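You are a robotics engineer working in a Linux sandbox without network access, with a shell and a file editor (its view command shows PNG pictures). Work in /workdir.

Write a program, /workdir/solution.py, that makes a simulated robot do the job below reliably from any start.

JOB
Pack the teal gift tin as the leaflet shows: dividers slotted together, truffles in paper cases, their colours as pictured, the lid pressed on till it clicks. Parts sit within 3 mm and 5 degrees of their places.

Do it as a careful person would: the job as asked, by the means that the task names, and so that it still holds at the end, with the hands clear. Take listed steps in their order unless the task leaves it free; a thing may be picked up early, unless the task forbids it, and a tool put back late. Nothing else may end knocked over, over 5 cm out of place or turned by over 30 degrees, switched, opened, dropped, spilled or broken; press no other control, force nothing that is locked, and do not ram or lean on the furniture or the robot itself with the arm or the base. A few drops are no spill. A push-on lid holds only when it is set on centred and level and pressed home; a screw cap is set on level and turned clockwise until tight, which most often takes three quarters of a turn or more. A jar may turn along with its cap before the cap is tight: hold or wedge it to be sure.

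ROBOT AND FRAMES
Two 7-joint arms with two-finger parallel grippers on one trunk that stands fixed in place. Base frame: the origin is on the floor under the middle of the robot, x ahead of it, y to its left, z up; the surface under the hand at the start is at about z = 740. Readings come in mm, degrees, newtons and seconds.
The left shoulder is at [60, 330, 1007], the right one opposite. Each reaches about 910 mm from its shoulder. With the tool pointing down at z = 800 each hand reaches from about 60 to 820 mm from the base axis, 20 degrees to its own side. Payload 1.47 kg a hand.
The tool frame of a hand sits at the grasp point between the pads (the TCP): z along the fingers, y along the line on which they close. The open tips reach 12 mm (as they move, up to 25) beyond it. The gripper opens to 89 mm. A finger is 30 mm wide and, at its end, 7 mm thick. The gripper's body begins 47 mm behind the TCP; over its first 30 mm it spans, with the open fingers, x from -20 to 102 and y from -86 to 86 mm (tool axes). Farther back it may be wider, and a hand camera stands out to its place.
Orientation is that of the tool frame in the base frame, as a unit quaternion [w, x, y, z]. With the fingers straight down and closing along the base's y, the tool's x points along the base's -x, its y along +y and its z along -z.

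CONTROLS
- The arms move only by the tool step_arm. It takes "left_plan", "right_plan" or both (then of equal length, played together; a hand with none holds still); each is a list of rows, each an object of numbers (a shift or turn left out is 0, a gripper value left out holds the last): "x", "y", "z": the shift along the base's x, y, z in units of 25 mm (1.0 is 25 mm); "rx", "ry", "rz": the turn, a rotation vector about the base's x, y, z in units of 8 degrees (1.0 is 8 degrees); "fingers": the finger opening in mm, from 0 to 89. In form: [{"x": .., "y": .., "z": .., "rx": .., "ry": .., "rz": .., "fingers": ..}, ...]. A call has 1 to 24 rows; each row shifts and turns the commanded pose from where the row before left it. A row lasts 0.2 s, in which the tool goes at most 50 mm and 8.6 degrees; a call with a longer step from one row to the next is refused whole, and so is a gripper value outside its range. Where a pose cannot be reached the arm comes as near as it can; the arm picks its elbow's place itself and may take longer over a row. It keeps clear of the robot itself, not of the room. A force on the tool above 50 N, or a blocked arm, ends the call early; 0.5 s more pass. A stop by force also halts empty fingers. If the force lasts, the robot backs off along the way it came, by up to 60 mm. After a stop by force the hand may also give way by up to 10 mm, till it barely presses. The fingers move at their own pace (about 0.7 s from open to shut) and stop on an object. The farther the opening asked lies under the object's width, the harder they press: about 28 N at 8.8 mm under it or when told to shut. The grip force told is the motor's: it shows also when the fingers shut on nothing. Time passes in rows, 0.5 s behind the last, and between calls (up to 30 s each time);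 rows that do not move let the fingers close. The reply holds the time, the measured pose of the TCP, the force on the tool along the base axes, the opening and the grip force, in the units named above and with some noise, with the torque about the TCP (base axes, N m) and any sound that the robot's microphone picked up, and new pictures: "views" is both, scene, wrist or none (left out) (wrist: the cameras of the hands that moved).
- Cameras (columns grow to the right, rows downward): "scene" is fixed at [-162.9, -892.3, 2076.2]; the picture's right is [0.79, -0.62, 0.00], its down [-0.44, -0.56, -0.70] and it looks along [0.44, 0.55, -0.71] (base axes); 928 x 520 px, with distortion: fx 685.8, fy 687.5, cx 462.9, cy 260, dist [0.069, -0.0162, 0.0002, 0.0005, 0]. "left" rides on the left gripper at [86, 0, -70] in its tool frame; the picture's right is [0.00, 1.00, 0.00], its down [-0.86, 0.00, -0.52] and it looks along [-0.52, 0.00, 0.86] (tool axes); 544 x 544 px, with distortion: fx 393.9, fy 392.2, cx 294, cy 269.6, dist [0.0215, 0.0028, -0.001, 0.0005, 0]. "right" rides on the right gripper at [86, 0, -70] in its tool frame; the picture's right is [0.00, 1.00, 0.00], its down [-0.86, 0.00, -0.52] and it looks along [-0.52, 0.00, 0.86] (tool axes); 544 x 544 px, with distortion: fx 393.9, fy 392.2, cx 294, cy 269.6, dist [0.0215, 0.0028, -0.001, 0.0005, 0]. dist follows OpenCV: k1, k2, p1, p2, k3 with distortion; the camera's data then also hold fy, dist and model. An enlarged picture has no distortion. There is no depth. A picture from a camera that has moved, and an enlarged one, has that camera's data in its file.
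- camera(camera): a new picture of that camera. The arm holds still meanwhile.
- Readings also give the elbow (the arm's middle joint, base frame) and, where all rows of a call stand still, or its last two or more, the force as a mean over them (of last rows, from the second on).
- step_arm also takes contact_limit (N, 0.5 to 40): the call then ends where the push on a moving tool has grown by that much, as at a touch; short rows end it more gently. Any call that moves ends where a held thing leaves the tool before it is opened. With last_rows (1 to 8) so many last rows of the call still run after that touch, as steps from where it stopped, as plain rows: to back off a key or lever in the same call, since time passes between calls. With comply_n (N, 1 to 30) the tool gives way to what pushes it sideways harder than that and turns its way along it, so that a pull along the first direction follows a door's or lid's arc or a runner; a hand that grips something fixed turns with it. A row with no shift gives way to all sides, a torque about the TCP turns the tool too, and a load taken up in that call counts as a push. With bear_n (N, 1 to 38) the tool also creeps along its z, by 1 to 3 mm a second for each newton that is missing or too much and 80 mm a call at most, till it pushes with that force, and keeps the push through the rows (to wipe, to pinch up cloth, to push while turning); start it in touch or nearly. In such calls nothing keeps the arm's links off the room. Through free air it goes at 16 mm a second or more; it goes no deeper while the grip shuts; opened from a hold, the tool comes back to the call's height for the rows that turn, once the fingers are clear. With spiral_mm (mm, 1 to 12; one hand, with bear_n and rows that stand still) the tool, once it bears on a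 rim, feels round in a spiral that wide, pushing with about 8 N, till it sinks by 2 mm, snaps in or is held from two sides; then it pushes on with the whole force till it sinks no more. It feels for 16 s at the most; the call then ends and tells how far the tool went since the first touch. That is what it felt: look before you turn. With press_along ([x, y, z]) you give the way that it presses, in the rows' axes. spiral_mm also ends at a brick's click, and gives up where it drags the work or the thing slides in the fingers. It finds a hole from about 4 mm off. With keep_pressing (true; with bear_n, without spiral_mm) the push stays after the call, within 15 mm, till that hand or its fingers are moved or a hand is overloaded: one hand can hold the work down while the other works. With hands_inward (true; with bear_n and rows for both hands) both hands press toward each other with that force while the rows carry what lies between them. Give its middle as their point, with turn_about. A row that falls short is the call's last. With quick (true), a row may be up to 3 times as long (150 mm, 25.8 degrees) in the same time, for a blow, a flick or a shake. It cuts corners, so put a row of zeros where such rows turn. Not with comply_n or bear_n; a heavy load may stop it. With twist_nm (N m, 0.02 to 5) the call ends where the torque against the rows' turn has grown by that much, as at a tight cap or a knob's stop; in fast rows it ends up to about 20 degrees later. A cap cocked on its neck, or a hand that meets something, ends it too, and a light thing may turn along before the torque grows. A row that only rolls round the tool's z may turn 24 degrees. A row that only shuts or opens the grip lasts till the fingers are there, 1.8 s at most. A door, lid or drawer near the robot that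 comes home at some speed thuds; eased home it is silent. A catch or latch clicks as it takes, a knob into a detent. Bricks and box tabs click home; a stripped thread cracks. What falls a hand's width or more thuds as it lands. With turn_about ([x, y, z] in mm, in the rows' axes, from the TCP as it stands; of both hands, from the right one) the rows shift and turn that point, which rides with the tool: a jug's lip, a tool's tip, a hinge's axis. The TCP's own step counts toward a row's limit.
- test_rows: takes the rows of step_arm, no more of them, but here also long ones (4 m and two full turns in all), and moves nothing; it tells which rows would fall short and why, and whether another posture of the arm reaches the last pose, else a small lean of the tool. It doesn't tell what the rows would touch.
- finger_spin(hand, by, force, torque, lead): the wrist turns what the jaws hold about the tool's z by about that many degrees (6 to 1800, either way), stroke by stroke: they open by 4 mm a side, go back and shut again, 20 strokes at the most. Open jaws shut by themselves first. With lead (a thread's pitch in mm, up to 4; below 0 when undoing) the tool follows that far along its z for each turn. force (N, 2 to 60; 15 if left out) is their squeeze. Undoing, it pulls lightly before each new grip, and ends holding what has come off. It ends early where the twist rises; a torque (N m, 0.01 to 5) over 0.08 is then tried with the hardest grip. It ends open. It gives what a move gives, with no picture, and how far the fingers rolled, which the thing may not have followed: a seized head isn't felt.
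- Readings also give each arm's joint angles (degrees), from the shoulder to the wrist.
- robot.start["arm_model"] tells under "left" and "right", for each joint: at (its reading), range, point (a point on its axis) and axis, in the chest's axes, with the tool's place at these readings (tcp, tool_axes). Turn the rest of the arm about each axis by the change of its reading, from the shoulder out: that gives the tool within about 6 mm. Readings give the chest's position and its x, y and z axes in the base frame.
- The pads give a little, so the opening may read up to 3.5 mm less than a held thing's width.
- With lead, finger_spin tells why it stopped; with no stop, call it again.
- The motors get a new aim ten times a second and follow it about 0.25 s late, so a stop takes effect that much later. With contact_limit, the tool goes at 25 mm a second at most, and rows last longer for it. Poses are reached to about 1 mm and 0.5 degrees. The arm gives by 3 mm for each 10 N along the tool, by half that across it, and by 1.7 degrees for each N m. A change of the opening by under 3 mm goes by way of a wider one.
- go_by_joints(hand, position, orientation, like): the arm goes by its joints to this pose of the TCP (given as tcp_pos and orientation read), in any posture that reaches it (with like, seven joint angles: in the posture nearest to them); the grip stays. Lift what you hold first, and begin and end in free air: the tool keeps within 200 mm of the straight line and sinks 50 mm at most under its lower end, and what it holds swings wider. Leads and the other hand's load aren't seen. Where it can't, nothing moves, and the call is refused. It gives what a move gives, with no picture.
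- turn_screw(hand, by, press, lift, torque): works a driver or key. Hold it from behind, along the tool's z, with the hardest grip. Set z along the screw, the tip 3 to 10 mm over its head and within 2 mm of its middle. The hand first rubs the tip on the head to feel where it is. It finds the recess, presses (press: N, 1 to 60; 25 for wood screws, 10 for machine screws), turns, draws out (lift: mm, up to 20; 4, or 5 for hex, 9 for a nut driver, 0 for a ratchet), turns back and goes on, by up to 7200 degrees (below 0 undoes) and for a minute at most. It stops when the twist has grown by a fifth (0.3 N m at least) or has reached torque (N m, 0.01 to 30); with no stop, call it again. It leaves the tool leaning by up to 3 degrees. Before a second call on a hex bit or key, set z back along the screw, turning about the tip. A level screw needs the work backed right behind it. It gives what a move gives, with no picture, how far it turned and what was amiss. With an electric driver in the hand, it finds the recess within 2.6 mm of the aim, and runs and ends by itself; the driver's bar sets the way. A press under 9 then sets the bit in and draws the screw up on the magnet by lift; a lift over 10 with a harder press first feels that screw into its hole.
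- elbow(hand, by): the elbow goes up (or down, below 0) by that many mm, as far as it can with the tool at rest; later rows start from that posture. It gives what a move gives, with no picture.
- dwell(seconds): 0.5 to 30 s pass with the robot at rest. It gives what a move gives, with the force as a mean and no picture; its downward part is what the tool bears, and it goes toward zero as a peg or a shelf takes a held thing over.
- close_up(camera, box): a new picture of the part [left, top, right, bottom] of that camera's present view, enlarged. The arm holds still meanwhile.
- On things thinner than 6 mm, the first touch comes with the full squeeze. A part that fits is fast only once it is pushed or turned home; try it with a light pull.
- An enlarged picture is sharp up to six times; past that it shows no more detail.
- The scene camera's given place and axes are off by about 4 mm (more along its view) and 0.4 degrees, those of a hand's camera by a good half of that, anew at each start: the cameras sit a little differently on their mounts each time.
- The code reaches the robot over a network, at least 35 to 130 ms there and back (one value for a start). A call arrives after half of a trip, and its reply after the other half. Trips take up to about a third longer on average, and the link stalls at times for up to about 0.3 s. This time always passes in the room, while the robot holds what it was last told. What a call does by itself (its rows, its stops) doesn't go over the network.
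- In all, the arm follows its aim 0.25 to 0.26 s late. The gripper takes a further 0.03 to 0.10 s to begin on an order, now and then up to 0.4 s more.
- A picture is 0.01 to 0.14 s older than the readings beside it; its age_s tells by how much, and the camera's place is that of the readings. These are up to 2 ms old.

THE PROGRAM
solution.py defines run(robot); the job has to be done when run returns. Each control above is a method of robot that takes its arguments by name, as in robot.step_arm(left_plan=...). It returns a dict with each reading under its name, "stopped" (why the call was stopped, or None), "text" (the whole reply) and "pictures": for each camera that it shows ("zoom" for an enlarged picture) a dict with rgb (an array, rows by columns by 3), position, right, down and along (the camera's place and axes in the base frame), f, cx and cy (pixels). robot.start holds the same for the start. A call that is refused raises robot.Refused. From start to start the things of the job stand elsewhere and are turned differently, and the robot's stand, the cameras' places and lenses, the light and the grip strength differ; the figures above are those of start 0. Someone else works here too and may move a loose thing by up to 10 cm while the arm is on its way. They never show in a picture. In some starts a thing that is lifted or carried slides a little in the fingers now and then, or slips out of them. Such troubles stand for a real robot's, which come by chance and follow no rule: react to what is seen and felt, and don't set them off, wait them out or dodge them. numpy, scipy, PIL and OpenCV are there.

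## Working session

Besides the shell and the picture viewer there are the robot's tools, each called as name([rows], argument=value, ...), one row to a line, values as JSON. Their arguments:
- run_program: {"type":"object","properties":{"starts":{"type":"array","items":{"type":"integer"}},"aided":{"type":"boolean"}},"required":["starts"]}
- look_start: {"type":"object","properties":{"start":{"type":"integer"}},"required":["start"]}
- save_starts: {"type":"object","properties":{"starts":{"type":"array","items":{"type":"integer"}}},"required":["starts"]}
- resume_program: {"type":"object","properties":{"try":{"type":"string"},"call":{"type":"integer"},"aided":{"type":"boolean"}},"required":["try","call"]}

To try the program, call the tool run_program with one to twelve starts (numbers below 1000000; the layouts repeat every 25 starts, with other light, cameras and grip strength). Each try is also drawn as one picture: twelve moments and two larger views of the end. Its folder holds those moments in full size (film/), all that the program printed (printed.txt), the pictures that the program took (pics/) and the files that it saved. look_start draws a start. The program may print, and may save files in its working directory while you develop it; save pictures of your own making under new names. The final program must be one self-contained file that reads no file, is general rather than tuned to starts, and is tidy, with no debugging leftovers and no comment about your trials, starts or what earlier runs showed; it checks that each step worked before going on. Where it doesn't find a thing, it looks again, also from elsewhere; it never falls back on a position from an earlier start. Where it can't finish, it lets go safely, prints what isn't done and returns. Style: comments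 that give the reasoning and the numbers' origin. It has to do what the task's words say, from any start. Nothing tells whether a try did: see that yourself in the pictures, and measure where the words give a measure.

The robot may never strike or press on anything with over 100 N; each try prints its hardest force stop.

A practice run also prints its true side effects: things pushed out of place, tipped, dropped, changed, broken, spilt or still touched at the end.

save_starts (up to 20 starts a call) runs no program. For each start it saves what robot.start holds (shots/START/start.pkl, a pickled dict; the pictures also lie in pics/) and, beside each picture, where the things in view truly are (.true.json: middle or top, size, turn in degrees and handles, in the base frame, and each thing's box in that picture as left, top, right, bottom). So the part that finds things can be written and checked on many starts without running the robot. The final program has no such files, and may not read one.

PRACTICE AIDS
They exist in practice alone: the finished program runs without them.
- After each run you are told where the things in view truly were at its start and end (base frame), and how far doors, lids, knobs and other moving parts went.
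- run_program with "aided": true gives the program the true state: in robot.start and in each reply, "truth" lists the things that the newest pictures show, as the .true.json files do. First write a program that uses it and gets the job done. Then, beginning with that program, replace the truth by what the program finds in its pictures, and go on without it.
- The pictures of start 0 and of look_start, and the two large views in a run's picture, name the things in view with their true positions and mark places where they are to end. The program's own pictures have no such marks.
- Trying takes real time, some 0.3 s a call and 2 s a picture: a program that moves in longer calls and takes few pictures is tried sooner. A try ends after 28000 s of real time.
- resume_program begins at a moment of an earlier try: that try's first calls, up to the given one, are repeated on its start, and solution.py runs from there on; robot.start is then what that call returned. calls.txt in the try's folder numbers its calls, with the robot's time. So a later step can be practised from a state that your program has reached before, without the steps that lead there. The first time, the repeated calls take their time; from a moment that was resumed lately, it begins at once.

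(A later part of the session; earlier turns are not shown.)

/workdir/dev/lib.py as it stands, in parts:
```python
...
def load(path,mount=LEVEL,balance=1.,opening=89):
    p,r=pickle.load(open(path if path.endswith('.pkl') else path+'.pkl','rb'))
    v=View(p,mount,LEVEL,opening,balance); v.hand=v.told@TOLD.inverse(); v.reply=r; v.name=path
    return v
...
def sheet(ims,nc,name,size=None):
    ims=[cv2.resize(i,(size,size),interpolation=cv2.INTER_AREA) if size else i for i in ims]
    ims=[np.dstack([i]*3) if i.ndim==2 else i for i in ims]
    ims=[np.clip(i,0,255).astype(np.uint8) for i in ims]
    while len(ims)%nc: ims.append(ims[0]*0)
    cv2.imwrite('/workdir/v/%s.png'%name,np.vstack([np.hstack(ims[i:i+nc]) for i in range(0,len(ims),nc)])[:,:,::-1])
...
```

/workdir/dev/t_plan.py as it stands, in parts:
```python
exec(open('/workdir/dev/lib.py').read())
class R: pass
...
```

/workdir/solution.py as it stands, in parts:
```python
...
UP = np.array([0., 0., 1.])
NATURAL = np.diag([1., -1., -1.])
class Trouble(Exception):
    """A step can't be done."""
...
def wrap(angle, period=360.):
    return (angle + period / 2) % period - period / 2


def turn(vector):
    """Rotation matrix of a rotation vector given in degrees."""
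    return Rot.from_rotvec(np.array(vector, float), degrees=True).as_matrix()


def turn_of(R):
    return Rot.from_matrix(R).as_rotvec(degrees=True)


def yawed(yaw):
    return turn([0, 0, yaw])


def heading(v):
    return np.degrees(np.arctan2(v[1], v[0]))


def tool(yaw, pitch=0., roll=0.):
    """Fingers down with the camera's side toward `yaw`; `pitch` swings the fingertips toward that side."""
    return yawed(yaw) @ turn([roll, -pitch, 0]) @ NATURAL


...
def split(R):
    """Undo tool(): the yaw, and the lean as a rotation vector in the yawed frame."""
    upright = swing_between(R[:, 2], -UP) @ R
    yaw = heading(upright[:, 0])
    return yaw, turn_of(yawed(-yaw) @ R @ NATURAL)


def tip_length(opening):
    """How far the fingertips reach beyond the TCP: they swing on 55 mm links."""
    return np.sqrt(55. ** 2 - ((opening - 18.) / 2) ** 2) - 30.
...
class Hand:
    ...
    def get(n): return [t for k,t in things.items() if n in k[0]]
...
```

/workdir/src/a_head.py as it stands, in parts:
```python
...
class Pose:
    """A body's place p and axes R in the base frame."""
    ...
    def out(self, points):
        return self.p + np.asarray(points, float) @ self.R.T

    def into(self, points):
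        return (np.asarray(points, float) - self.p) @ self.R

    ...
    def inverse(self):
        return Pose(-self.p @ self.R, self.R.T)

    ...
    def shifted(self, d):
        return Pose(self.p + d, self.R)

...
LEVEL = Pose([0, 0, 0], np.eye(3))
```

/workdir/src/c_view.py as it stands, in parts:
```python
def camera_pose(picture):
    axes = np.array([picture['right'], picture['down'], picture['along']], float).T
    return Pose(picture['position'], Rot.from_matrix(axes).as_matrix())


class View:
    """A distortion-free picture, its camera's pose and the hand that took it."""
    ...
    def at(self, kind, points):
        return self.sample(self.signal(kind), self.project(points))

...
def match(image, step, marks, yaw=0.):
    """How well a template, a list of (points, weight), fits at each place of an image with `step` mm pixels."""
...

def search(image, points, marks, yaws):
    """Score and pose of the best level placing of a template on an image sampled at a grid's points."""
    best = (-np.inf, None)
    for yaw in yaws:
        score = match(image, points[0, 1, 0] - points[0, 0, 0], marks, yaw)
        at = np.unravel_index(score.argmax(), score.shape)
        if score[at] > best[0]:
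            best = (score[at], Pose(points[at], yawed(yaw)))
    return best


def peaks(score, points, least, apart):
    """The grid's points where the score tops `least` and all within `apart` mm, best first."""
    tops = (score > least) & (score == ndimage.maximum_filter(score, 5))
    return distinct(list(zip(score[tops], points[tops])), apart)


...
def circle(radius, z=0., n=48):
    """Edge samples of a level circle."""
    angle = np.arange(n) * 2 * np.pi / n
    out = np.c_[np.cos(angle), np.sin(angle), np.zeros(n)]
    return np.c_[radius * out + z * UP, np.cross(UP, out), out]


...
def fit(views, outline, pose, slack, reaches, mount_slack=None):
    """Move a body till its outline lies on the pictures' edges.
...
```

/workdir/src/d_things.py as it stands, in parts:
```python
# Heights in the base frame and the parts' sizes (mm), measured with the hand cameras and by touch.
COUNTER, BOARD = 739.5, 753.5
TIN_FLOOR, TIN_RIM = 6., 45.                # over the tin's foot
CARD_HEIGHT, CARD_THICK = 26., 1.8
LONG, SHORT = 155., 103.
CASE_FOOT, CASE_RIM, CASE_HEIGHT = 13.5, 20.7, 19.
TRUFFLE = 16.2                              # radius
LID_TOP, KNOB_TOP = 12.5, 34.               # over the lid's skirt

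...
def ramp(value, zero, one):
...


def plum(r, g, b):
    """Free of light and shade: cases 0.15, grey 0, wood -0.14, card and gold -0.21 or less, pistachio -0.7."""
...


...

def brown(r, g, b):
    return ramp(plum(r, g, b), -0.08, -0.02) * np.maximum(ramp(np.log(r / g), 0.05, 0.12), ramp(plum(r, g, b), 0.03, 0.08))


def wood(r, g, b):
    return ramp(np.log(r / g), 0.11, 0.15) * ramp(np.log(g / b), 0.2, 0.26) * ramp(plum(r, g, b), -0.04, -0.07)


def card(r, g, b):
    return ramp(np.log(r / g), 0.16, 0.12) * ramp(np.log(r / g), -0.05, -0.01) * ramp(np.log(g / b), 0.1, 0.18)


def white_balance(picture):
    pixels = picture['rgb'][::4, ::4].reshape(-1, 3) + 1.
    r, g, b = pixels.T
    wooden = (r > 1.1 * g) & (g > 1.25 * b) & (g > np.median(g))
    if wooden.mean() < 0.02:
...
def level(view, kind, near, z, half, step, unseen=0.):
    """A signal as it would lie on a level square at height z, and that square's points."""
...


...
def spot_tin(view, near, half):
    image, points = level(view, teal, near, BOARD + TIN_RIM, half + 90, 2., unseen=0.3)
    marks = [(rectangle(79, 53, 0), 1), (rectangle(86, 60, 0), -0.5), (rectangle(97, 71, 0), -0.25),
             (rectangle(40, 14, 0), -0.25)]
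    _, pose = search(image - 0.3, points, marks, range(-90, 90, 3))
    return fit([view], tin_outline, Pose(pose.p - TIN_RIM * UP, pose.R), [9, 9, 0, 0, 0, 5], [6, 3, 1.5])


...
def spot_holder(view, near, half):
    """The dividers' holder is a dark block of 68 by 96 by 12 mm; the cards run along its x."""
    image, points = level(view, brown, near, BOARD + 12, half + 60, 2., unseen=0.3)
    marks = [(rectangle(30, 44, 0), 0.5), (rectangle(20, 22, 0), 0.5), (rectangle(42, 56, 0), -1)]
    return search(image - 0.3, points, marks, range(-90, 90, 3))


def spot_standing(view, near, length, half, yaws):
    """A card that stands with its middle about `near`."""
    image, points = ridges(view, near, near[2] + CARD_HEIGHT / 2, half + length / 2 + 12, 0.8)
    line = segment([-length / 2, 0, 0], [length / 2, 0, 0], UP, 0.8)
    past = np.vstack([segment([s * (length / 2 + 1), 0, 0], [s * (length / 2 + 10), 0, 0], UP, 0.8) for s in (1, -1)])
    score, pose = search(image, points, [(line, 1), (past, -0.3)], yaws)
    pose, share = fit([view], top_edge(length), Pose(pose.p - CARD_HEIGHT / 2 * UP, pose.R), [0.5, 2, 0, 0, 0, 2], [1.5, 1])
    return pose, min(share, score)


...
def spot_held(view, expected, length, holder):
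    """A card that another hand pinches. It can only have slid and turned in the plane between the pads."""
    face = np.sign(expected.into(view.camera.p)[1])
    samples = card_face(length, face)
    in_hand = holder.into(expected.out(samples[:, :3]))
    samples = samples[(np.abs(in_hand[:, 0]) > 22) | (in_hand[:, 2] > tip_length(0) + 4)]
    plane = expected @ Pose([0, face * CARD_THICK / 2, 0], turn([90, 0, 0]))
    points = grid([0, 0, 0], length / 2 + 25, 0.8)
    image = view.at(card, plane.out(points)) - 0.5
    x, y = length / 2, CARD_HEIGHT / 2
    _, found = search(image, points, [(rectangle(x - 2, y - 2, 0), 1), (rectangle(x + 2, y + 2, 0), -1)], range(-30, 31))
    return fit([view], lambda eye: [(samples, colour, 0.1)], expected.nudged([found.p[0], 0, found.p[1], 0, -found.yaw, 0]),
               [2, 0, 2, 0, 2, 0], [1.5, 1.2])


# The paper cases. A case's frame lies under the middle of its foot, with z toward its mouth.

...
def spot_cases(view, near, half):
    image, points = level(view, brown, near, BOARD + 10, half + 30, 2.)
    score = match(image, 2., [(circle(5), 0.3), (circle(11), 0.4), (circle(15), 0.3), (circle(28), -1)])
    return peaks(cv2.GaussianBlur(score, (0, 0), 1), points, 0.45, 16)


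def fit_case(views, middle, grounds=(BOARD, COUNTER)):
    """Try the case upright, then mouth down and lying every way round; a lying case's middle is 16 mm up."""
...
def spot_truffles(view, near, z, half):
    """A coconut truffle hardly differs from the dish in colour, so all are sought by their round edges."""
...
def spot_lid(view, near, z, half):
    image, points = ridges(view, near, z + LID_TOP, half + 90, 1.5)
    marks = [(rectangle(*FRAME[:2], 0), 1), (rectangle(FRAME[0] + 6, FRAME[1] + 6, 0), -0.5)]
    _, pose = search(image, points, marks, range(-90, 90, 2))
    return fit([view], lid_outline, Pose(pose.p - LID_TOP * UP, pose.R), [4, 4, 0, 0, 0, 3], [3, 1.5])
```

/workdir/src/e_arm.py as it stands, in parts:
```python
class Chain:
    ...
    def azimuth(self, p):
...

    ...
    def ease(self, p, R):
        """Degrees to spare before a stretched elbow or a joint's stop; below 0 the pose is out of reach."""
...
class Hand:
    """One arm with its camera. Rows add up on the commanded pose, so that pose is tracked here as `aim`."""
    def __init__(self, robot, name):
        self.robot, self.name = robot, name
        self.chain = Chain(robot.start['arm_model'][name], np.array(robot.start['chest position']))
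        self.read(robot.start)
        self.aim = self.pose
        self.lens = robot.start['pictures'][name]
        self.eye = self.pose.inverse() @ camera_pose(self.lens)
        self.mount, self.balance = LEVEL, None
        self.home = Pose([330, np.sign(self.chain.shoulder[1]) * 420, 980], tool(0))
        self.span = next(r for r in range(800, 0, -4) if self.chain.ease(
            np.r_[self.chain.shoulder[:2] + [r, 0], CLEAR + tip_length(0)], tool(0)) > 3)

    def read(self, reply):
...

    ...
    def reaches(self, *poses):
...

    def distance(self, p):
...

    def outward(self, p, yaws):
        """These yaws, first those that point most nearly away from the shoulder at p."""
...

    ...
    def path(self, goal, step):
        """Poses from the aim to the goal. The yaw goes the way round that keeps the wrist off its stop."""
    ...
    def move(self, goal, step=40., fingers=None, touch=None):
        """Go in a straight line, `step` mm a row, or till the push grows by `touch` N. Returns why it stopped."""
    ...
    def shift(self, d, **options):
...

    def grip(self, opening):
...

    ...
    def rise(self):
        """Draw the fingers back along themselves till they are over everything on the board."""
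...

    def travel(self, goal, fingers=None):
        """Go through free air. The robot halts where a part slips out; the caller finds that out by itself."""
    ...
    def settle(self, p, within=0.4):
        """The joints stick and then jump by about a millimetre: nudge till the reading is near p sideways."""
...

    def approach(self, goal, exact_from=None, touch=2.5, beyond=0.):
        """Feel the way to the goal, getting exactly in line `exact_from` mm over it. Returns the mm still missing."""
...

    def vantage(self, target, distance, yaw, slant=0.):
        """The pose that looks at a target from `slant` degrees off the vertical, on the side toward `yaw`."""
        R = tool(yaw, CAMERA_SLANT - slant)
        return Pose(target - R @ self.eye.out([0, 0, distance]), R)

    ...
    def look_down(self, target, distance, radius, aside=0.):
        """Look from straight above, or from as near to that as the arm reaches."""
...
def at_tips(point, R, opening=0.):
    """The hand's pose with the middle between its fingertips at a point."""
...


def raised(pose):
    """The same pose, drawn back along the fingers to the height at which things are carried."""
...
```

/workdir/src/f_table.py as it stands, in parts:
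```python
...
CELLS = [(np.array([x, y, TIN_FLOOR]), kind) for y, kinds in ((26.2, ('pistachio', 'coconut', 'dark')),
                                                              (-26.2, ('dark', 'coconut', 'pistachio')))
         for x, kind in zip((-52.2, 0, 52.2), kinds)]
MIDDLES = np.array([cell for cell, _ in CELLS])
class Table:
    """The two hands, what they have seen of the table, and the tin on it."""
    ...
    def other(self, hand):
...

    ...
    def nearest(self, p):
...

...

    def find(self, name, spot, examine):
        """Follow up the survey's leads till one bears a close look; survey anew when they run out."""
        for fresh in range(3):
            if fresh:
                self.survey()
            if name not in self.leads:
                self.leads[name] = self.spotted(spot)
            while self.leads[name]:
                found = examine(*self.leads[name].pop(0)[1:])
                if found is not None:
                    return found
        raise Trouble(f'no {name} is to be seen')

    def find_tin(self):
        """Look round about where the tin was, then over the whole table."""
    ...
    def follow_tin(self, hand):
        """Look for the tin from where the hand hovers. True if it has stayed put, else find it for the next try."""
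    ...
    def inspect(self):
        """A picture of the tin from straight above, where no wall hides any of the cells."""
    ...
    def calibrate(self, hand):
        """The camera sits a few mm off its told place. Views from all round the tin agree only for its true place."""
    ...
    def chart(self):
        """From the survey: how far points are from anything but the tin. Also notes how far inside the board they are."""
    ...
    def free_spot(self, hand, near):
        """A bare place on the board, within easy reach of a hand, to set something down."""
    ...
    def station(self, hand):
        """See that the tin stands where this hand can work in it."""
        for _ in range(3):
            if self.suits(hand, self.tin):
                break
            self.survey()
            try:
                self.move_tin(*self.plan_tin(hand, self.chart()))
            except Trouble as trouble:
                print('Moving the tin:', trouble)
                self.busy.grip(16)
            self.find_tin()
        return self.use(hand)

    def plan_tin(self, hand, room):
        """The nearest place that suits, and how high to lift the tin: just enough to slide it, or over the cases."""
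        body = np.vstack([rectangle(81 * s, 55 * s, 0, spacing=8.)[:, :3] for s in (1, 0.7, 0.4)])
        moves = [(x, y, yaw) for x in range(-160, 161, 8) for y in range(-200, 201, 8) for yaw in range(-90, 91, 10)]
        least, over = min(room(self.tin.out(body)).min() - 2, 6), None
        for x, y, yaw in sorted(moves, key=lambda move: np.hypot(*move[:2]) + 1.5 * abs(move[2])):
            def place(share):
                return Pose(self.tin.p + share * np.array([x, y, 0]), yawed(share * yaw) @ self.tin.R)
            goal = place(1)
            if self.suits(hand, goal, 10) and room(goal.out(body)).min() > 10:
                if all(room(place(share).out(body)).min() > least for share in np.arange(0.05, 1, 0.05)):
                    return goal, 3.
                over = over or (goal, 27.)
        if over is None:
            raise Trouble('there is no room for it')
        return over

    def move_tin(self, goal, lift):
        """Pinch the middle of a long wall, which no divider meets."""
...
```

View /workdir/v/a.png

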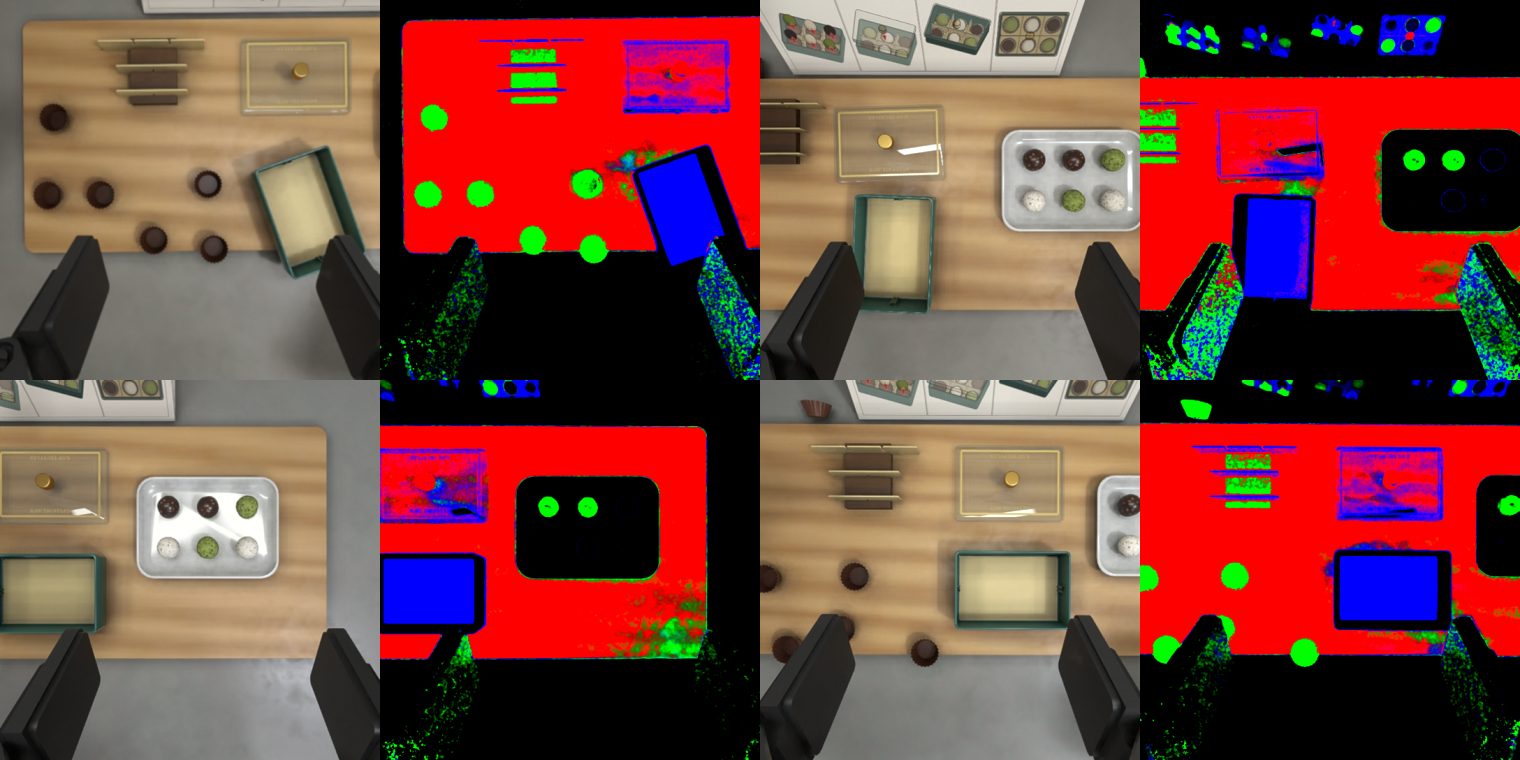

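```bash
cd /workdir && python3 - <<'E'
s=open('src/d_things.py').read()
a=s.index('def brown'); b=s.index('def card(')
s=s[:a]+'''def brown(r, g, b):
    """Cases, dark truffles and the holder, also where they mirror a lamp."""
    reddish = np.maximum(ramp(np.log(r / g), 0.05, 0.12), ramp(plum(r, g, b), 0.03, 0.08))
    return ramp(plum(r, g, b), -0.08, -0.02) * reddish * ramp(g, 135, 105)


def wood(r, g, b):
    return ramp(np.log(r / g), 0.05, 0.09) * ramp(np.log(r / b), 0.12, 0.2) * ramp(g, 60, 80) * (1 - brown(r, g, b))


def ground(r, g, b):
    """The board or the grey counter; the dish and the leaflet's paper are brighter."""
    return np.maximum(wood(r, g, b), ramp(np.abs(np.log(r / b)) + np.abs(np.log(r / g)), 0.25, 0.15) * ramp(g, 175, 150))


'''+s[b:]
s=s.replace('''    score, pose = search(image, points, [(line, 1), (past, -0.3)], yaws)''','''    score, pose = search(image, points, [(line, 1), (past, -0.3)], yaws, half)''')
s=s.replace("_, pose = search(image - 0.3, points, marks, range(-90, 90, 3))","_, pose = search(image - 0.3, points, marks, range(-90, 90, 3), half)")
s=s.replace("return search(image - 0.3, points, marks, range(-90, 90, 3))","return search(image - 0.3, points, marks, range(-90, 90, 3), half)")
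s=s.replace("range(-90, 90, 2))","range(-90, 90, 2), half)").replace("range(-30, 31))","range(-30, 31), 20)")
s=s.replace('''    return peaks(cv2.GaussianBlur(score, (0, 0), 1), points, 0.45, 16)''','''    clear = match(level(view, ground, near, BOARD, half + 30, 2., unseen=1.)[0], 2., [(circle(28), 1)])
    return peaks(cv2.GaussianBlur(score * ramp(clear, 0.15, 0.6), (0, 0), 1), points, 0.4, 16)''')
s=s.replace("LID_TOP, KNOB_TOP = 12.5, 34.               # over the lid's skirt","LID_TOP, KNOB_TOP = 12.5, 34.               # over the edge of the lid's skirt\nLID_SEAT = 33.5                             # that edge over the tin's foot, when the lid is home")
open('src/d_things.py','w').write(s)

s=open('src/c_view.py').read()
s=s.replace('''def search(image, points, marks, yaws):
    """Score and pose of the best level placing of a template on an image sampled at a grid's points."""
    best = (-np.inf, None)
''','''def search(image, points, marks, yaws, half):
    """Score and pose of a template's best level placing on a grid's image, within `half` mm of its middle."""
    best, allowed = (-np.inf, None), np.abs(points - points.mean((0, 1))).max(-1) <= half
''').replace("        score = match(image, points[0, 1, 0] - points[0, 0, 0], marks, yaw)\n","        score = np.where(allowed, match(image, points[0, 1, 0] - points[0, 0, 0], marks, yaw), -9)\n")
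open('src/c_view.py','w').write(s)

s=open('src/e_arm.py').read()
s=s.replace("        self.mount, self.balance = LEVEL, None\n","        self.mount, self.balance = LEVEL, None\n        self.load = None                    # where the held part came from, and the opening that lets go of it\n")
s=s.replace('''    def vantage(''','''    def lift(self, release):
        """Take up what the fingers have got hold of."""
        self.load = (self.aim, release)
        self.shift(10 * UP, step=5)
        self.rise()

    def release(self, opening=None):
        """Let go, and draw the fingers straight up out of the tin."""
        self.grip(self.load[1] if opening is None else opening)
        self.load = None
        self.shift(20 * UP, step=10)

    def put_back(self):
        if self.load is not None:
            self.travel(raised(self.load[0]))
            self.approach(self.load[0])
            self.release()
        self.rise()

    def vantage(''')
open('src/e_arm.py','w').write(s)

s=open('src/f_table.py').read()
s=s.replace('''    def find(self, name, spot, examine):
        """Follow up the survey's leads till one bears a close look; survey anew when they run out."""''','''    def find(self, name, spot, examine, keep=False):
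        """Follow up the survey's leads till one bears a close look; survey anew when they run out."""''')
s=s.replace('''                found = examine(*self.leads[name].pop(0)[1:])
                if found is not None:
''','''                lead = self.leads[name].pop(0)
                found = examine(lead[1])
                if found is not None:
                    self.leads[name][:0] = [lead] * keep
''')
s=s.replace('''            try:
                self.move_tin(*self.plan_tin(hand, self.chart()))
''','''            plan = self.plan_tin(hand, self.chart())
            if plan is None:
                break
            try:
                self.move_tin(*plan)
''').replace('''        if over is None:
            raise Trouble('there is no room for it')
        return over''','''        return over''')
open('src/f_table.py','w').write(s)
E
cat > src/g_dividers.py <<'E'
PINCH = 9.                                  # the fingertips go this far down a card
OFF_MIDDLE = {LONG: 0., SHORT: 24.}         # a short card is held beside its slot, so the fingers miss the long one


def pinched(length):
    """A card's pose in the frame of the hand that pinches it."""
    return Pose([OFF_MIDDLE[length], 0, tip_length(0) + CARD_HEIGHT / 2 - PINCH], NATURAL)


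def both_ways(pose):
    return [pose, pose @ Pose([0, 0, 0], yawed(180))]


def holds_card(hand):
    return 0.8 < hand.width < 3.5


def holders(view, near, half):
    score, pose = spot_holder(view, near, half - 40)
    return [(score, pose.p)] * (score > 0.45)


class Divider:
    """A step: one card goes into the tin. The long one slides into the end ribs, a short one onto its slot."""

    def __init__(self, table, name, length, x, yaw):
        self.table, self.name, self.length = table, name, length
        self.place = Pose([x, 0, TIN_FLOOR + CARD_HEIGHT / 2], yawed(yaw))
        self.card, self.flush = None, False

    @property
    def seat(self):
        return self.table.tin @ self.place

    def done(self, view):
        pose, share = spot_standing(view, self.seat.p, self.length, 4, self.seat.yaw + np.arange(-20, 20.1, 0.8))
        self.card = pose if share > 0.5 else None
        return self.flush and (self.card is None or abs(self.skew) < 2)

    @property
    def skew(self):
        return wrap(self.card.yaw - self.seat.yaw, 180)

    def work(self):
        if self.card is None:
            self.insert(self.take())
        elif not self.flush:
            self.press(self.table.station(self.table.busy))
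        else:
            self.straighten(self.table.station(self.table.busy))

    def examine(self, p):
        hand = self.table.station(self.table.nearest(p)[0])
        view = hand.look_down(p, 250, 120)
        score, holder = spot_holder(view, p, 30)
        if score > 0.5:
            card, share = spot_standing(view, holder.p + 5.5 * UP, self.length, 42, holder.yaw + np.arange(-6, 6.1, 0.6))
            if share > 0.7:
                return hand, card

    def take(self):
        """Pinch the card in its holder. To reach a far one the hand leans about the card's length."""
        hand, card = self.table.find('divider', holders, self.examine, keep=True)
        side = np.sign(card.into(hand.chain.shoulder)[1])
        top = Pose([0, 0, CARD_HEIGHT / 2 - PINCH], np.eye(3))
        grasps = [way @ pinched(self.length).inverse() for lean in range(0, 28, 2) for way in both_ways(
            card @ top @ Pose([0, 0, 0], turn([-side * lean, 0, 0])) @ top.inverse())]
        grasp = next((grasp for grasp in grasps if hand.reaches(grasp, raised(grasp), grasp.shifted(15 * UP))), None)
        if grasp is None:
            raise Trouble('the holder is out of reach')
        hand.travel(raised(grasp), fingers=14)
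        if hand.approach(grasp, PINCH + 4) < 3:
            hand.grip(0)
        if not holds_card(hand):
            hand.release(14)
            raise Trouble('the fingers missed the card')
        hand.lift(10)
        return hand

    def watch(self, hand, held):
        """The hand's own camera sees the card edge on, so the other one tells how it sits in the fingers.

        It looks from 60 degrees off the vertical, to have the teal wall behind the card and not the card-like floor.
        """
        viewer, card = self.table.other(hand), hand.pose @ held
        away = hand.chain.azimuth(card.p)
        for aside in (0, 15, -15, 30, -30, 45, -45):
            for yaw in (card.yaw + aside + 90, card.yaw + aside - 90):
                pose = viewer.vantage(card.p, 265, yaw, 60)
                if abs(wrap(yaw - away)) < 120 and viewer.reaches(pose):
                    viewer.travel(pose, fingers=89)
                    view = viewer.look(card.p - 15 * UP, 115)
                    fit([view], tin_outline, self.table.tin, np.zeros(6), [3, 1.5], mount_slack=[1, 1, 1, 0, 0, 0])
                    card, share = spot_held(view, card, self.length, hand.pose)
                    viewer.travel(viewer.home)
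                    return hand.pose.inverse() @ card if share > 0.45 else held
        return held

    def insert(self, hand):
        held, drop = pinched(self.length), TIN_RIM - TIN_FLOOR
        for _ in range(5):
            def goal():
                return min((way @ held.inverse() for way in both_ways(self.seat)),
                           key=lambda pose: abs(wrap(pose.yaw - hand.chain.azimuth(pose.p) - 3)))
            hand.travel(goal().shifted((drop + 28) * UP))
            if not holds_card(hand):
                hand.load = None
                raise Trouble('the card slipped out')
            if not self.table.follow_tin(hand)[0]:
                continue
            held = self.watch(hand, held)
            hand.move(goal().shifted((drop + 20) * UP))
            missing = hand.approach(goal().shifted((drop + 2) * UP), 0.)
            if missing < 2:
                missing = hand.approach(goal(), CARD_HEIGHT + 1, touch=4, beyond=1)
            if missing < CARD_HEIGHT / 2 + 1.5:         # the slots or ribs have it; the rest is pressed home
                hand.release()
                return
            hand.shift((drop + 28 - missing) * UP, step=10)
        raise Trouble('the card will not go in')

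    def press(self, hand):
        """Press on both halves with shut fingers; where they stop tells whether the card is down."""
        reach, highest = (52 if self.length == LONG else 26), -9.
        R = tool(hand.outward(self.seat.p, (self.seat.yaw + 90, self.seat.yaw - 90))[0])
        hand.travel(raised(at_tips(self.seat.out([reach, 0, 0]), R)), fingers=0)
        if not self.table.follow_tin(hand)[0]:
            return
        for x in (reach, -reach):
            goal = at_tips(self.seat.out([x, 0, CARD_HEIGHT / 2]), R)
            hand.move(goal.shifted(16 * UP))
            hand.move(goal.shifted(-4 * UP), step=3, touch=6)
            highest = max(highest, abs(hand.pose.p[2] - goal.p[2]))
            hand.move(goal.shifted(16 * UP))
        self.flush = highest < 1.8

    def straighten(self, hand):
        """Nothing but its slot holds a short card, so it can swivel. A pinch brings it into line with the pads."""
        way = min(both_ways(self.seat), key=lambda way: abs(wrap(way.yaw - hand.chain.azimuth(way.p))))
        grasp = at_tips(way.out([-28, 0, CARD_HEIGHT / 2 - 5]), tool(way.yaw))
        hand.travel(raised(grasp), fingers=min(10 + 1.6 * abs(self.skew), 34))
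        if self.table.follow_tin(hand)[0] and hand.approach(grasp, 7) < 2:
            hand.settle(grasp.p)
            hand.grip(0)
            hand.release(8)
E
cat > src/h_cases.py <<'E'
def upright_tool(hand, table, p, pitch=0.):
    """Tool axes in line with the tin, so that the fingers clear a cell's sides, most outward first."""
    return [tool(yaw, pitch) for yaw in hand.outward(p, table.tin.yaw + np.arange(0, 360, 90))]


class Case:
    """A step: a paper case goes into a cell. There is no room round it, so the fingers spread inside it."""

    DEPTH = 13.                             # shut fingers jam in the cone 11 mm over its foot

    def __init__(self, table, name, cell):
        self.table, self.name, self.cell = table, name, cell
        self.case, self.nudges = None, 0

    @property
    def seat(self):
        return self.table.tin.out(self.cell)

    def done(self, view):
        seat = self.seat
        self.case = None
        if view.at(brown, seat + circle(17, 12)[:, :3]).mean() > 0.3:
            self.case, _ = fit_case([view], seat + CASE_HEIGHT / 2 * UP, seat[2:])
        return (self.case is not None and self.case.tilt < 1
                and np.linalg.norm((self.case.p - seat)[:2]) < 1. + 0.4 * self.nudges)

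    def work(self):
        if self.case is None:
            self.put(self.take())
        elif self.case.tilt < 1:
            self.centre(self.table.station(self.table.busy))
        else:
            raise Trouble('a case lies tipped in its cell')

    def examine(self, p):
        """One picture settles an upright case; for a tipped one a second is taken from the side."""
        table = self.table
        hand = table.station(table.left if table.left.distance(p) < table.left.span else table.nearest(p)[0])
        hover = raised(at_tips(p, upright_tool(hand, table, p)[0]))
        if hand.reaches(hover):
            hand.travel(hover, fingers=0)
            views = [hand.look(p, 55)]
        else:
            views = [hand.look_down(p, 230, 55)]
        for _, middle in spot_cases(views[0], p, 20)[:1]:
            case, share = fit_case(views, middle)
            if case.tilt > 1 or share < 0.7:
                views.append(hand.look_down(middle, 230, 45, aside=50))
                case, share = fit_case(views, middle)
            if share > 0.5:
                return hand, case

    def take(self):
        for _ in range(4):
            hand, case = self.table.find('paper case', spot_cases, self.examine)
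            grasp = at_tips(case.p + self.DEPTH * UP, upright_tool(hand, self.table, case.p)[0])
            if case.tilt < 1 and hand.reaches(grasp, raised(grasp)):
                self.spread(hand, grasp)
                hand.lift(4)
                return hand
            self.fetch(hand, case)
        raise Trouble('the case will not stand up')

    def spread(self, hand, grasp):
        hand.travel(raised(grasp), fingers=0)
        if hand.approach(grasp, CASE_HEIGHT - self.DEPTH + 3, touch=2) > 2.5:
            raise Trouble('the fingers met the rim')
        hand.grip(19)

    def fetch(self, hand, case):
        """Take a far or tipped case by its rim from outside and stand it on the board.

        The hand pitches about the line between the pads: from 55 degrees with the camera on top to -15, where
        the camera nears the table. A case left within 45 degrees of upright falls on its foot.
        """
        axis, rim = case.R[:, 2], case.out([0, 0, CASE_HEIGHT - 1])
        lying = 25 < case.tilt < 155
        floor = BOARD if self.table.inside(rim) > 0 else COUNTER
        options = []
        for yaw in (heading(-axis), heading(axis)) if lying else (hand.chain.azimuth(rim),):
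            lean = np.degrees(np.arctan2(axis @ yawed(yaw)[:, 0], axis[2])) if case.tilt < 155 else -180
            for pitch in range(0, 56, 5):
                R, after = tool(yaw, pitch), np.clip(pitch + lean, -15, 55)
                tips = rim + 7 * R[:, 2]
                tips[2] = max(tips[2], floor + 2 + 16 * np.sin(np.radians(pitch)))
                grasp = at_tips(tips, R, 40)
                if hand.reaches(grasp, raised(grasp), grasp.shifted(25 * UP)):
                    options.append((abs(lean - after + pitch) + 0.6 * pitch, grasp, yaw, after))
        if not options:
            raise Trouble('a case is out of reach')
        _, grasp, yaw, after = min(options, key=lambda option: option[0])
        spot = self.table.free_spot(hand, rim)
        hand.travel(raised(grasp), fingers=56)
        if hand.approach(grasp, 22, touch=2) > 6:
            raise Trouble('the fingers did not get round the case')
        next((opening for opening in (38, 35, 32, 29) if hand.grip(opening) > opening + 0.8), None)
        held = hand.pose.inverse() @ case
        hand.lift(54)
        down = Pose([0, 0, 0], tool(hand.chain.azimuth(spot), after))
        outline = (down @ held).out(np.vstack([circle(CASE_FOOT), circle(CASE_RIM, CASE_HEIGHT)])[:, :3])
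        down = down.shifted(spot - np.r_[outline.mean(0)[:2], outline[:, 2].min() - 1])
        hand.travel(raised(down))
        hand.approach(down, touch=1.5)
        hand.release()
        self.table.leads['paper case'].insert(0, (1., spot + 10 * UP))

    def put(self, hand):
        for _ in range(4):
            R = upright_tool(hand, self.table, self.seat)[0]
            hand.travel(raised(at_tips(self.seat, R)))
            steady, view = self.table.follow_tin(hand)
            near_wall = hand.pose.out(np.c_[np.full(9, 18.), np.linspace(-6, 6, 9), np.full(9, tip_length(19) + 2)])
            if view.at(brown, near_wall).mean() < 0.4 and view.at(plum, near_wall).mean() < -0.1:
                hand.load = None
                raise Trouble('the case slipped off')
            if steady:
                goal = at_tips(self.seat + self.DEPTH * UP, upright_tool(hand, self.table, self.seat)[0], 19)
                if hand.approach(goal, 12, touch=2) < 8:
                    hand.release()
                    return
        raise Trouble('the case will not go in')

    def centre(self, hand):
        self.nudges += 1
        off = self.case.p - self.seat
        R = upright_tool(hand, self.table, self.seat)[0]
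        hand.travel(raised(at_tips(self.seat + off, R)), fingers=0)
        if self.table.follow_tin(hand)[0]:
            self.spread(hand, at_tips(self.seat + off + self.DEPTH * UP, R))
            goal = at_tips(self.seat + self.DEPTH * UP, R, 19)
            hand.shift(3 * UP)
            hand.approach(goal, 3, touch=2)
            hand.release(4)
E
cat > src/i_truffles.py <<'E'
def pitched_grasps(hand, point, opening):
    """Grasps at a point with the fingers as upright as the arm's reach allows."""
    grasps = (at_tips(point, tool(hand.chain.azimuth(point), pitch), opening) for pitch in range(0, 42, 3))
    return (grasp for grasp in grasps if hand.reaches(grasp, raised(grasp), grasp.shifted(20 * UP)))


class Truffle:
    """A step: a truffle goes into a case. The fingers are too thick for the cell, so it is let go just over it."""

    DEPTH = 2.                              # the fingertips go this far past its middle
    MIDDLE = 16.5                           # its middle over the tin's floor, in its case

    def __init__(self, table, name, cell, kind):
        self.table, self.name, self.cell, self.kind = table, name, cell, kind
        self.truffle = None

    @property
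    def seat(self):
        return self.table.tin.out(self.cell) + self.MIDDLE * UP

    def done(self, view):
        self.truffle = None
        if self.dropped:
            self.truffle, share = fit([view], truffle_outline, Pose(self.seat, np.eye(3)), [2, 2, 0, 0, 0, 0], [3, 2.5])
        return self.truffle is not None

    dropped = False

    def work(self):
        self.put(*self.take())

    def leads(self, view, near, half):
        return [(score, p) for score, p, kind in spot_truffles(view, near, DISH + 15, half)
                if kind == self.kind and score > 0.6 and self.table.inside(p) > 0]

    def examine(self, p):
        hand = self.table.station(self.table.right if self.table.right.distance(p) < 780 else self.table.left)
        for grasp in pitched_grasps(hand, p, 31):
            hand.travel(raised(grasp), fingers=46)
            view = hand.look(p, 55)
            for _, middle in sorted(self.leads(view, p, 15), key=lambda lead: np.linalg.norm(lead[1] - p))[:1]:
                truffle, share = fit([view], truffle_outline, Pose(middle, np.eye(3)), [3, 3, 0, 0, 0, 0], [4, 3])
                if share > 0.45:
                    return hand, truffle.p
            return None

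    def take(self):
        hand, p = self.table.find(self.kind + ' truffle', self.leads, self.examine)
        grasp = at_tips(p + self.DEPTH * hand.aim.R[:, 2], hand.aim.R, 31)
        if hand.approach(grasp, 19) < 3:
            hand.settle(grasp.p)
            hand.grip(28.5)
        if not 29.2 < hand.width < 34:
            hand.release(46)
            raise Trouble('the fingers missed the truffle')
        held = hand.pose.into(p) * [1, 0, 1]
        hand.lift(35)
        return hand, held

    def put(self, hand, held):
        pitch = np.linalg.norm(split(hand.aim.R)[1])
        for _ in range(4):
            def goal():
                yaw = hand.outward(self.seat, (self.table.tin.yaw, self.table.tin.yaw + 180))[0] + 90
                R = tool(hand.outward(self.seat, (yaw, yaw + 180))[0], pitch)
                pose = Pose(self.seat - R @ held, R)
                return pose.shifted((self.table.tin.p[2] + TIN_RIM - 6.5 + pitch / 6 - pose.out([0, 0, tip_length(31)])[2]) * UP)
            hand.travel(raised(goal()))
            if hand.width < 29.2:
                hand.load = None
                raise Trouble('the truffle slipped out')
            if self.table.follow_tin(hand)[0] and hand.approach(goal(), 6, touch=2) < 4:
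                hand.settle(goal().p)
                hand.release()
                self.dropped = True
                return
        raise Trouble('the truffle will not go in')
E
cat > src/j_lid.py <<'E'
class Lid:
    """The last step: the lid is taken by its knob, set on level and pressed till it clicks."""

    name = 'the lid'

    def __init__(self, table):
        self.table, self.clicked = table, False

    @property
    def seat(self):
        return self.table.tin @ Pose(LID_SEAT * UP, np.eye(3))

    def done(self, view):
        return self.clicked

    def work(self):
        self.put(*self.take())

    def examine(self, p):
        hand = self.table.station(self.table.nearest(p)[0])
        lid, share = spot_lid(hand.look_down(p, 250, 135), p, BOARD, 30)
        if share > 0.5:
            return hand, lid

    def take(self):
        hand, lid = self.table.find('lid', lids, self.examine, keep=True)
        grasp = next(pitched_grasps(hand, lid.out([0, 0, KNOB_TOP - 11]), 22), None)
        if grasp is None:
            raise Trouble('the lid is out of reach')
        hand.travel(raised(grasp), fingers=40)
        if hand.approach(grasp, 16) < 3:
            hand.grip(0)
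        if not 18 < hand.width < 25:
            hand.release(40)
            raise Trouble('the fingers missed the knob')
        held = hand.pose.inverse() @ lid
        hand.lift(36)
        return hand, held

    def put(self, hand, held):
        for _ in range(5):
            def goal():
                return max((way @ held.inverse() for way in both_ways(self.seat)),
                           key=lambda pose: hand.chain.ease(pose.p, pose.R))
            hand.travel(goal().shifted(30 * UP))
            if hand.width < 18:
                hand.load = None
                raise Trouble('the lid slipped out')
            steady, view = self.table.follow_tin(hand)
            lid, share = fit([view], lid_outline, hand.pose @ held, [3, 3, 3, 3, 3, 3], [5, 3, 1.5, 1.2])
            if share > 0.5:
                held = hand.pose.inverse() @ lid
            if steady:
                hand.move(goal().shifted(20 * UP))
                missing = hand.approach(goal(), 14, touch=3)
                if missing < 4:
                    hand.shift(-8 * UP, step=2, touch=18)
                    self.clicked = 'snap' in hand.reply['text']
                    hand.release()
                    return
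                hand.shift(15 * UP)
        raise Trouble('the lid will not go on')
E
cat > src/k_run.py <<'E'
def plan(table):
    """The leaflet's steps, in its order."""
    steps = [Divider(table, 'the long divider', LONG, 0, 0), Divider(table, 'the first short divider', SHORT, 26, 90),
             Divider(table, 'the second short divider', SHORT, -26, 90)]
    steps += [Case(table, f'paper case {n}', cell) for n, (cell, _) in enumerate(CELLS, 1)]
    steps += [Truffle(table, f'truffle {n} ({kind})', cell, kind) for n, (cell, kind) in enumerate(CELLS, 1)]
    return steps + [Lid(table)]


def finish(table, step):
    for _ in range(9):
        if step.done(table.inspect()):
            return
        try:
            step.work()
        except Trouble as trouble:
            print(f'{step.name}: {trouble}; trying again')
            table.busy.put_back()
    raise Trouble(f'{step.name} did not work out')


def run(robot):
    table = Table(robot)
    steps = plan(table)
    try:
        table.find_tin()
        table.chart()
        table.station(table.left)
        for hand in table.hands[::-1]:
            table.calibrate(hand)
        while steps:
            finish(table, steps[0])
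            steps.pop(0)
        print('The tin is packed.')
    except Trouble as trouble:
        print(f'Stopped: {trouble}. Not done:', ', '.join(step.name for step in steps))
    for hand in table.hands:
        hand.put_back()
        hand.travel(hand.home)
E
sed -i 's/^COUNTER, BOARD = 739.5, 753.5/COUNTER, BOARD, DISH = 739.5, 753.5, 759./' src/d_things.py
cat > dev/log.py <<'E'

# ---- dev logging (not part of the final program)
import pickle, traceback, os, functools
np.set_printoptions(suppress=True,precision=2,linewidth=200)
_L=open('log.txt','w'); _S=dict(n=0,t=0.,calls=0,truth={},depth=0)
def log(*a): print('%6.1f c%-4d'%(_S['t'],_S['calls'])+' '*_S['depth'],*a,file=_L,flush=True)
def fmt(x):
    if isinstance(x,Pose): return '<%.1f,%.1f,%.1f y%.1f t%.1f>'%(*x.p,x.yaw,min(x.tilt,180-x.tilt) if x.R[2,2]<0 else x.tilt)
    if isinstance(x,Hand): return x.name
    if isinstance(x,View): return 'v%03d'%getattr(x,'n',-1)
    if isinstance(x,(tuple,list)): return '('+' '.join(fmt(y) for y in x[:7])+')'
    if isinstance(x,(float,np.floating)): return '%.2f'%x
    if isinstance(x,np.ndarray): return str(x.round(1)) if x.size<7 else 'arr'
    if callable(x): return x.__name__
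    if hasattr(x,'table'): return x.name
    if isinstance(x,Table): return ''
    return str(x)[:60]
def wrap_fn(owner,name,pre=False,post=None):
    f=getattr(owner,name) if owner else globals()[name]
    @functools.wraps(f)
    def g(*a,**k):
        if pre: log('>',name,*map(fmt,a)); _S['depth']+=1
        try: r=f(*a,**k)
        except Exception as e:
            if pre: _S['depth']-=1; log('!',name,repr(e))
            raise
        if pre: _S['depth']-=1
        if not pre or r is not None or post: log('=',name,*([] if pre else map(fmt,a)),'->',fmt(r),post(*a) if post else '')
        return r
    setattr(owner,name,g) if owner else globals().__setitem__(name,g)
def rel_truth(table):
    T=_S['truth']; tin=[t for t in T if t['name']=='gift tin'] if T else []
    if not tin: return ''
    P=Pose(np.array(tin[0]['centre'])-[0,0,22.5],table.tin.R); out='TRUE tin %s y%s (est-true %s);'%(tin[0]['centre'],tin[0]['yaw'],(table.tin.p-P.p)[:2].round(1))
    for t in T:
        q=P.into(t['centre'])
        if t is not tin[0] and abs(q[0])<90 and abs(q[1])<64:
            if 'divider' in t['name']: out+=' %s%s y%d t%d'%(t['name'][0],q.round(0).astype(int),wrap(t['yaw']-P.yaw,90),t['tilt'])
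            else: c=MIDDLES[np.argmin(np.linalg.norm(MIDDLES[:,:2]-q[:2],axis=1))]; out+=' %s%s%s'%(t['name'][:2],(q-c).round(0).astype(int),'t%d'%t['tilt'] if t['tilt'] else '')
    return out
def near_truth(p):
    if not _S['truth']: return ''
    t=min(_S['truth'],key=lambda t:np.linalg.norm(np.array(t['centre'])-p)); return 'TRUE %s %s y%s t%s'%(t['name'],t['centre'],t['yaw'],t['tilt'])
class Spy:
    def __init__(s,r): s.r=r; s.start=r.start; s.Refused=r.Refused
    def __getattr__(s,n):
        f=getattr(s.r,n)
        def g(**k):
            r=f(**k); _S['calls']+=1; _S['t']=r.get('time',_S['t'])
            if 'truth' in r: T=r['truth']; _S['truth']=T['things'] if isinstance(T,dict) else T
            if n!='close_up' and (r['stopped'] and 'as was asked' not in r['stopped'] or 'heard' in r['text'] or 'short' in r['text'].split('truth')[0]):
                log('*',[l[:150] for l in r['text'].split('\n') if not l.startswith(('left','right','chest','time','truth','pict'))])
            return r
        return g
_look=Hand.look
def look(self,target=None,radius=None):
    v=_look(self,target,radius); _S['n']+=1; v.n=_S['n']
    raw=np.clip((v.rgb-2)/self.balance+.5,0,255).astype(np.uint8)
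    pickle.dump(dict(jpg=cv2.imencode('.jpg',raw[:,:,::-1],[cv2.IMWRITE_JPEG_QUALITY,97,cv2.IMWRITE_JPEG_SAMPLING_FACTOR,0x111111])[1],f=v.f,centre=v.centre,told=(v.told.p,v.told.R),mount=(self.mount.p,self.mount.R),hand=(v.hand.p,v.hand.R),opening=v.opening,balance=self.balance,truth=_S['truth'],name=self.name,tin=_S.get('table') and _S['table'].tin and (_S['table'].tin.p,_S['table'].tin.R)),open('v%03d.pkl'%v.n,'wb'))
    return v
Hand.look=look
_ti=Table.__init__
def ti(self,robot): _S['table']=self; _ti(self,robot)
Table.__init__=ti
for n in ('survey','find_tin','move_tin'): wrap_fn(Table,n,True,lambda t,*a:fmt(t.tin)+' v%d'%_S['n'])
wrap_fn(Table,'calibrate',True,lambda t,h:'%s %s %s eye %s '%(h.mount.p,turn_of(h.mount.R),fmt(t.tin),(h.pose@h.eye).p-camera_pose(_S['last']).p if 'last' in _S else '')+rel_truth(t))
wrap_fn(Table,'inspect',False,lambda t:rel_truth(t)); wrap_fn(Table,'follow_tin',False,lambda t,h:fmt(t.tin)+' '+near_truth(h.tips)); wrap_fn(Table,'free_spot'); wrap_fn(Table,'plan_tin')
wrap_fn(Hand,'approach',False,lambda h,g,*a:'err %s'%(h.pose.p-g.p)[:2].round(1)); wrap_fn(Hand,'grip',False,lambda h,o:'%.1fN'%h.squeeze)
for n in ('spot_standing','spot_held','fit_case','spot_lid'): 
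    def mk(n):
        f=globals()[n]
        def g(*a,**k):
            r=f(*a,**k)
            if n!='spot_lid' or a[3]<100: log('=',n,fmt(a[0]),fmt(r),near_truth(r[0].p))
            return r
        globals()[n]=g
    mk(n)
for C in (Divider,Case,Truffle,Lid):
    for n in ('take','insert','press','straighten','fetch','centre','put','watch'):
        if hasattr(C,n): wrap_fn(C,n,True)
wrap_fn(Truffle,'examine',False,lambda s,p:near_truth(p)); wrap_fn(Truffle,'done',False,lambda s,v:s.truffle and fmt((s.truffle.p-s.seat)[:2]))
wrap_fn(Case,'done',False,lambda s,v:s.case and fmt((s.case.p-s.seat)[:2])); wrap_fn(Divider,'done',False,lambda s,v:s.card and 'skew %.1f flush %s'%(s.skew,s.flush))
_run=run
def run(robot):
    try: _run(Spy(robot))
    except Exception: log(traceback.format_exc()); print(traceback.format_exc()[-600:])
    print('t=%.0f calls=%d pics=%d'%(_S['t'],_S['calls'],_S['n']))
E
cat > dev/build.sh <<'E'
#!/bin/bash
# build.sh [final] [extra files]
cd /workdir
python3 - "$@" <<'P'
import sys,glob
parts=[open(f).read().strip('\n') for f in sorted(glob.glob('src/*.py'))]
s='\n\n\n'.join(parts)+'\n'
args=sys.argv[1:]
if 'final' not in args: s+=open('dev/log.py').read()+''.join(open(a).read() for a in args)
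open('solution.py','w').write(s); compile(s,'solution.py','exec'); print(len(s.split('\n')),'lines')
P
python3 -m pyflakes solution.py 2>/dev/null | head
E
chmod +x dev/build.sh; dev/build.sh; cat >> dev/lib.py <<'E'
def V(run,n):
    run=run if os.path.isdir(run) else sorted(glob.glob('/workdir/runs/*'+run))[-1]
    d=pickle.load(open(run+'/v%03d.pkl'%n,'rb')); T=Pose(*d['told'])
    v=View(dict(rgb=cv2.imdecode(d['jpg'],1)[:,:,::-1],f=d['f'],cx=d['centre'][0],cy=d['centre'][1],position=T.p,right=T.R[:,0],down=T.R[:,1],along=T.R[:,2]),Pose(*d['mount']),Pose(*d['hand']),d['opening'],d['balance'])
    v.truth=d['truth']; v.n=n; v.tin=d['tin'] and Pose(*d['tin']); v.name=d['name']; return v
E
cat > dev/show.py <<'E'
exec(open('/workdir/dev/lib.py').read())
# show.py ncols size run:n,n,n ...
ims=[]
for a in sys.argv[3:]:
    run,ns=a.split(':')
    for n in ns.split(','):
        im=cv2.resize(np.clip(255*(V(run,int(n)).rgb/255)**.8,0,255).astype(np.uint8),(int(sys.argv[2]),)*2,interpolation=cv2.INTER_AREA); cv2.putText(im,run+':'+n,(4,14),0,.45,(255,255,0),1); ims.append(im)
sheet(ims,int(sys.argv[1]),'a')
E
```

```text
1564 lines
```

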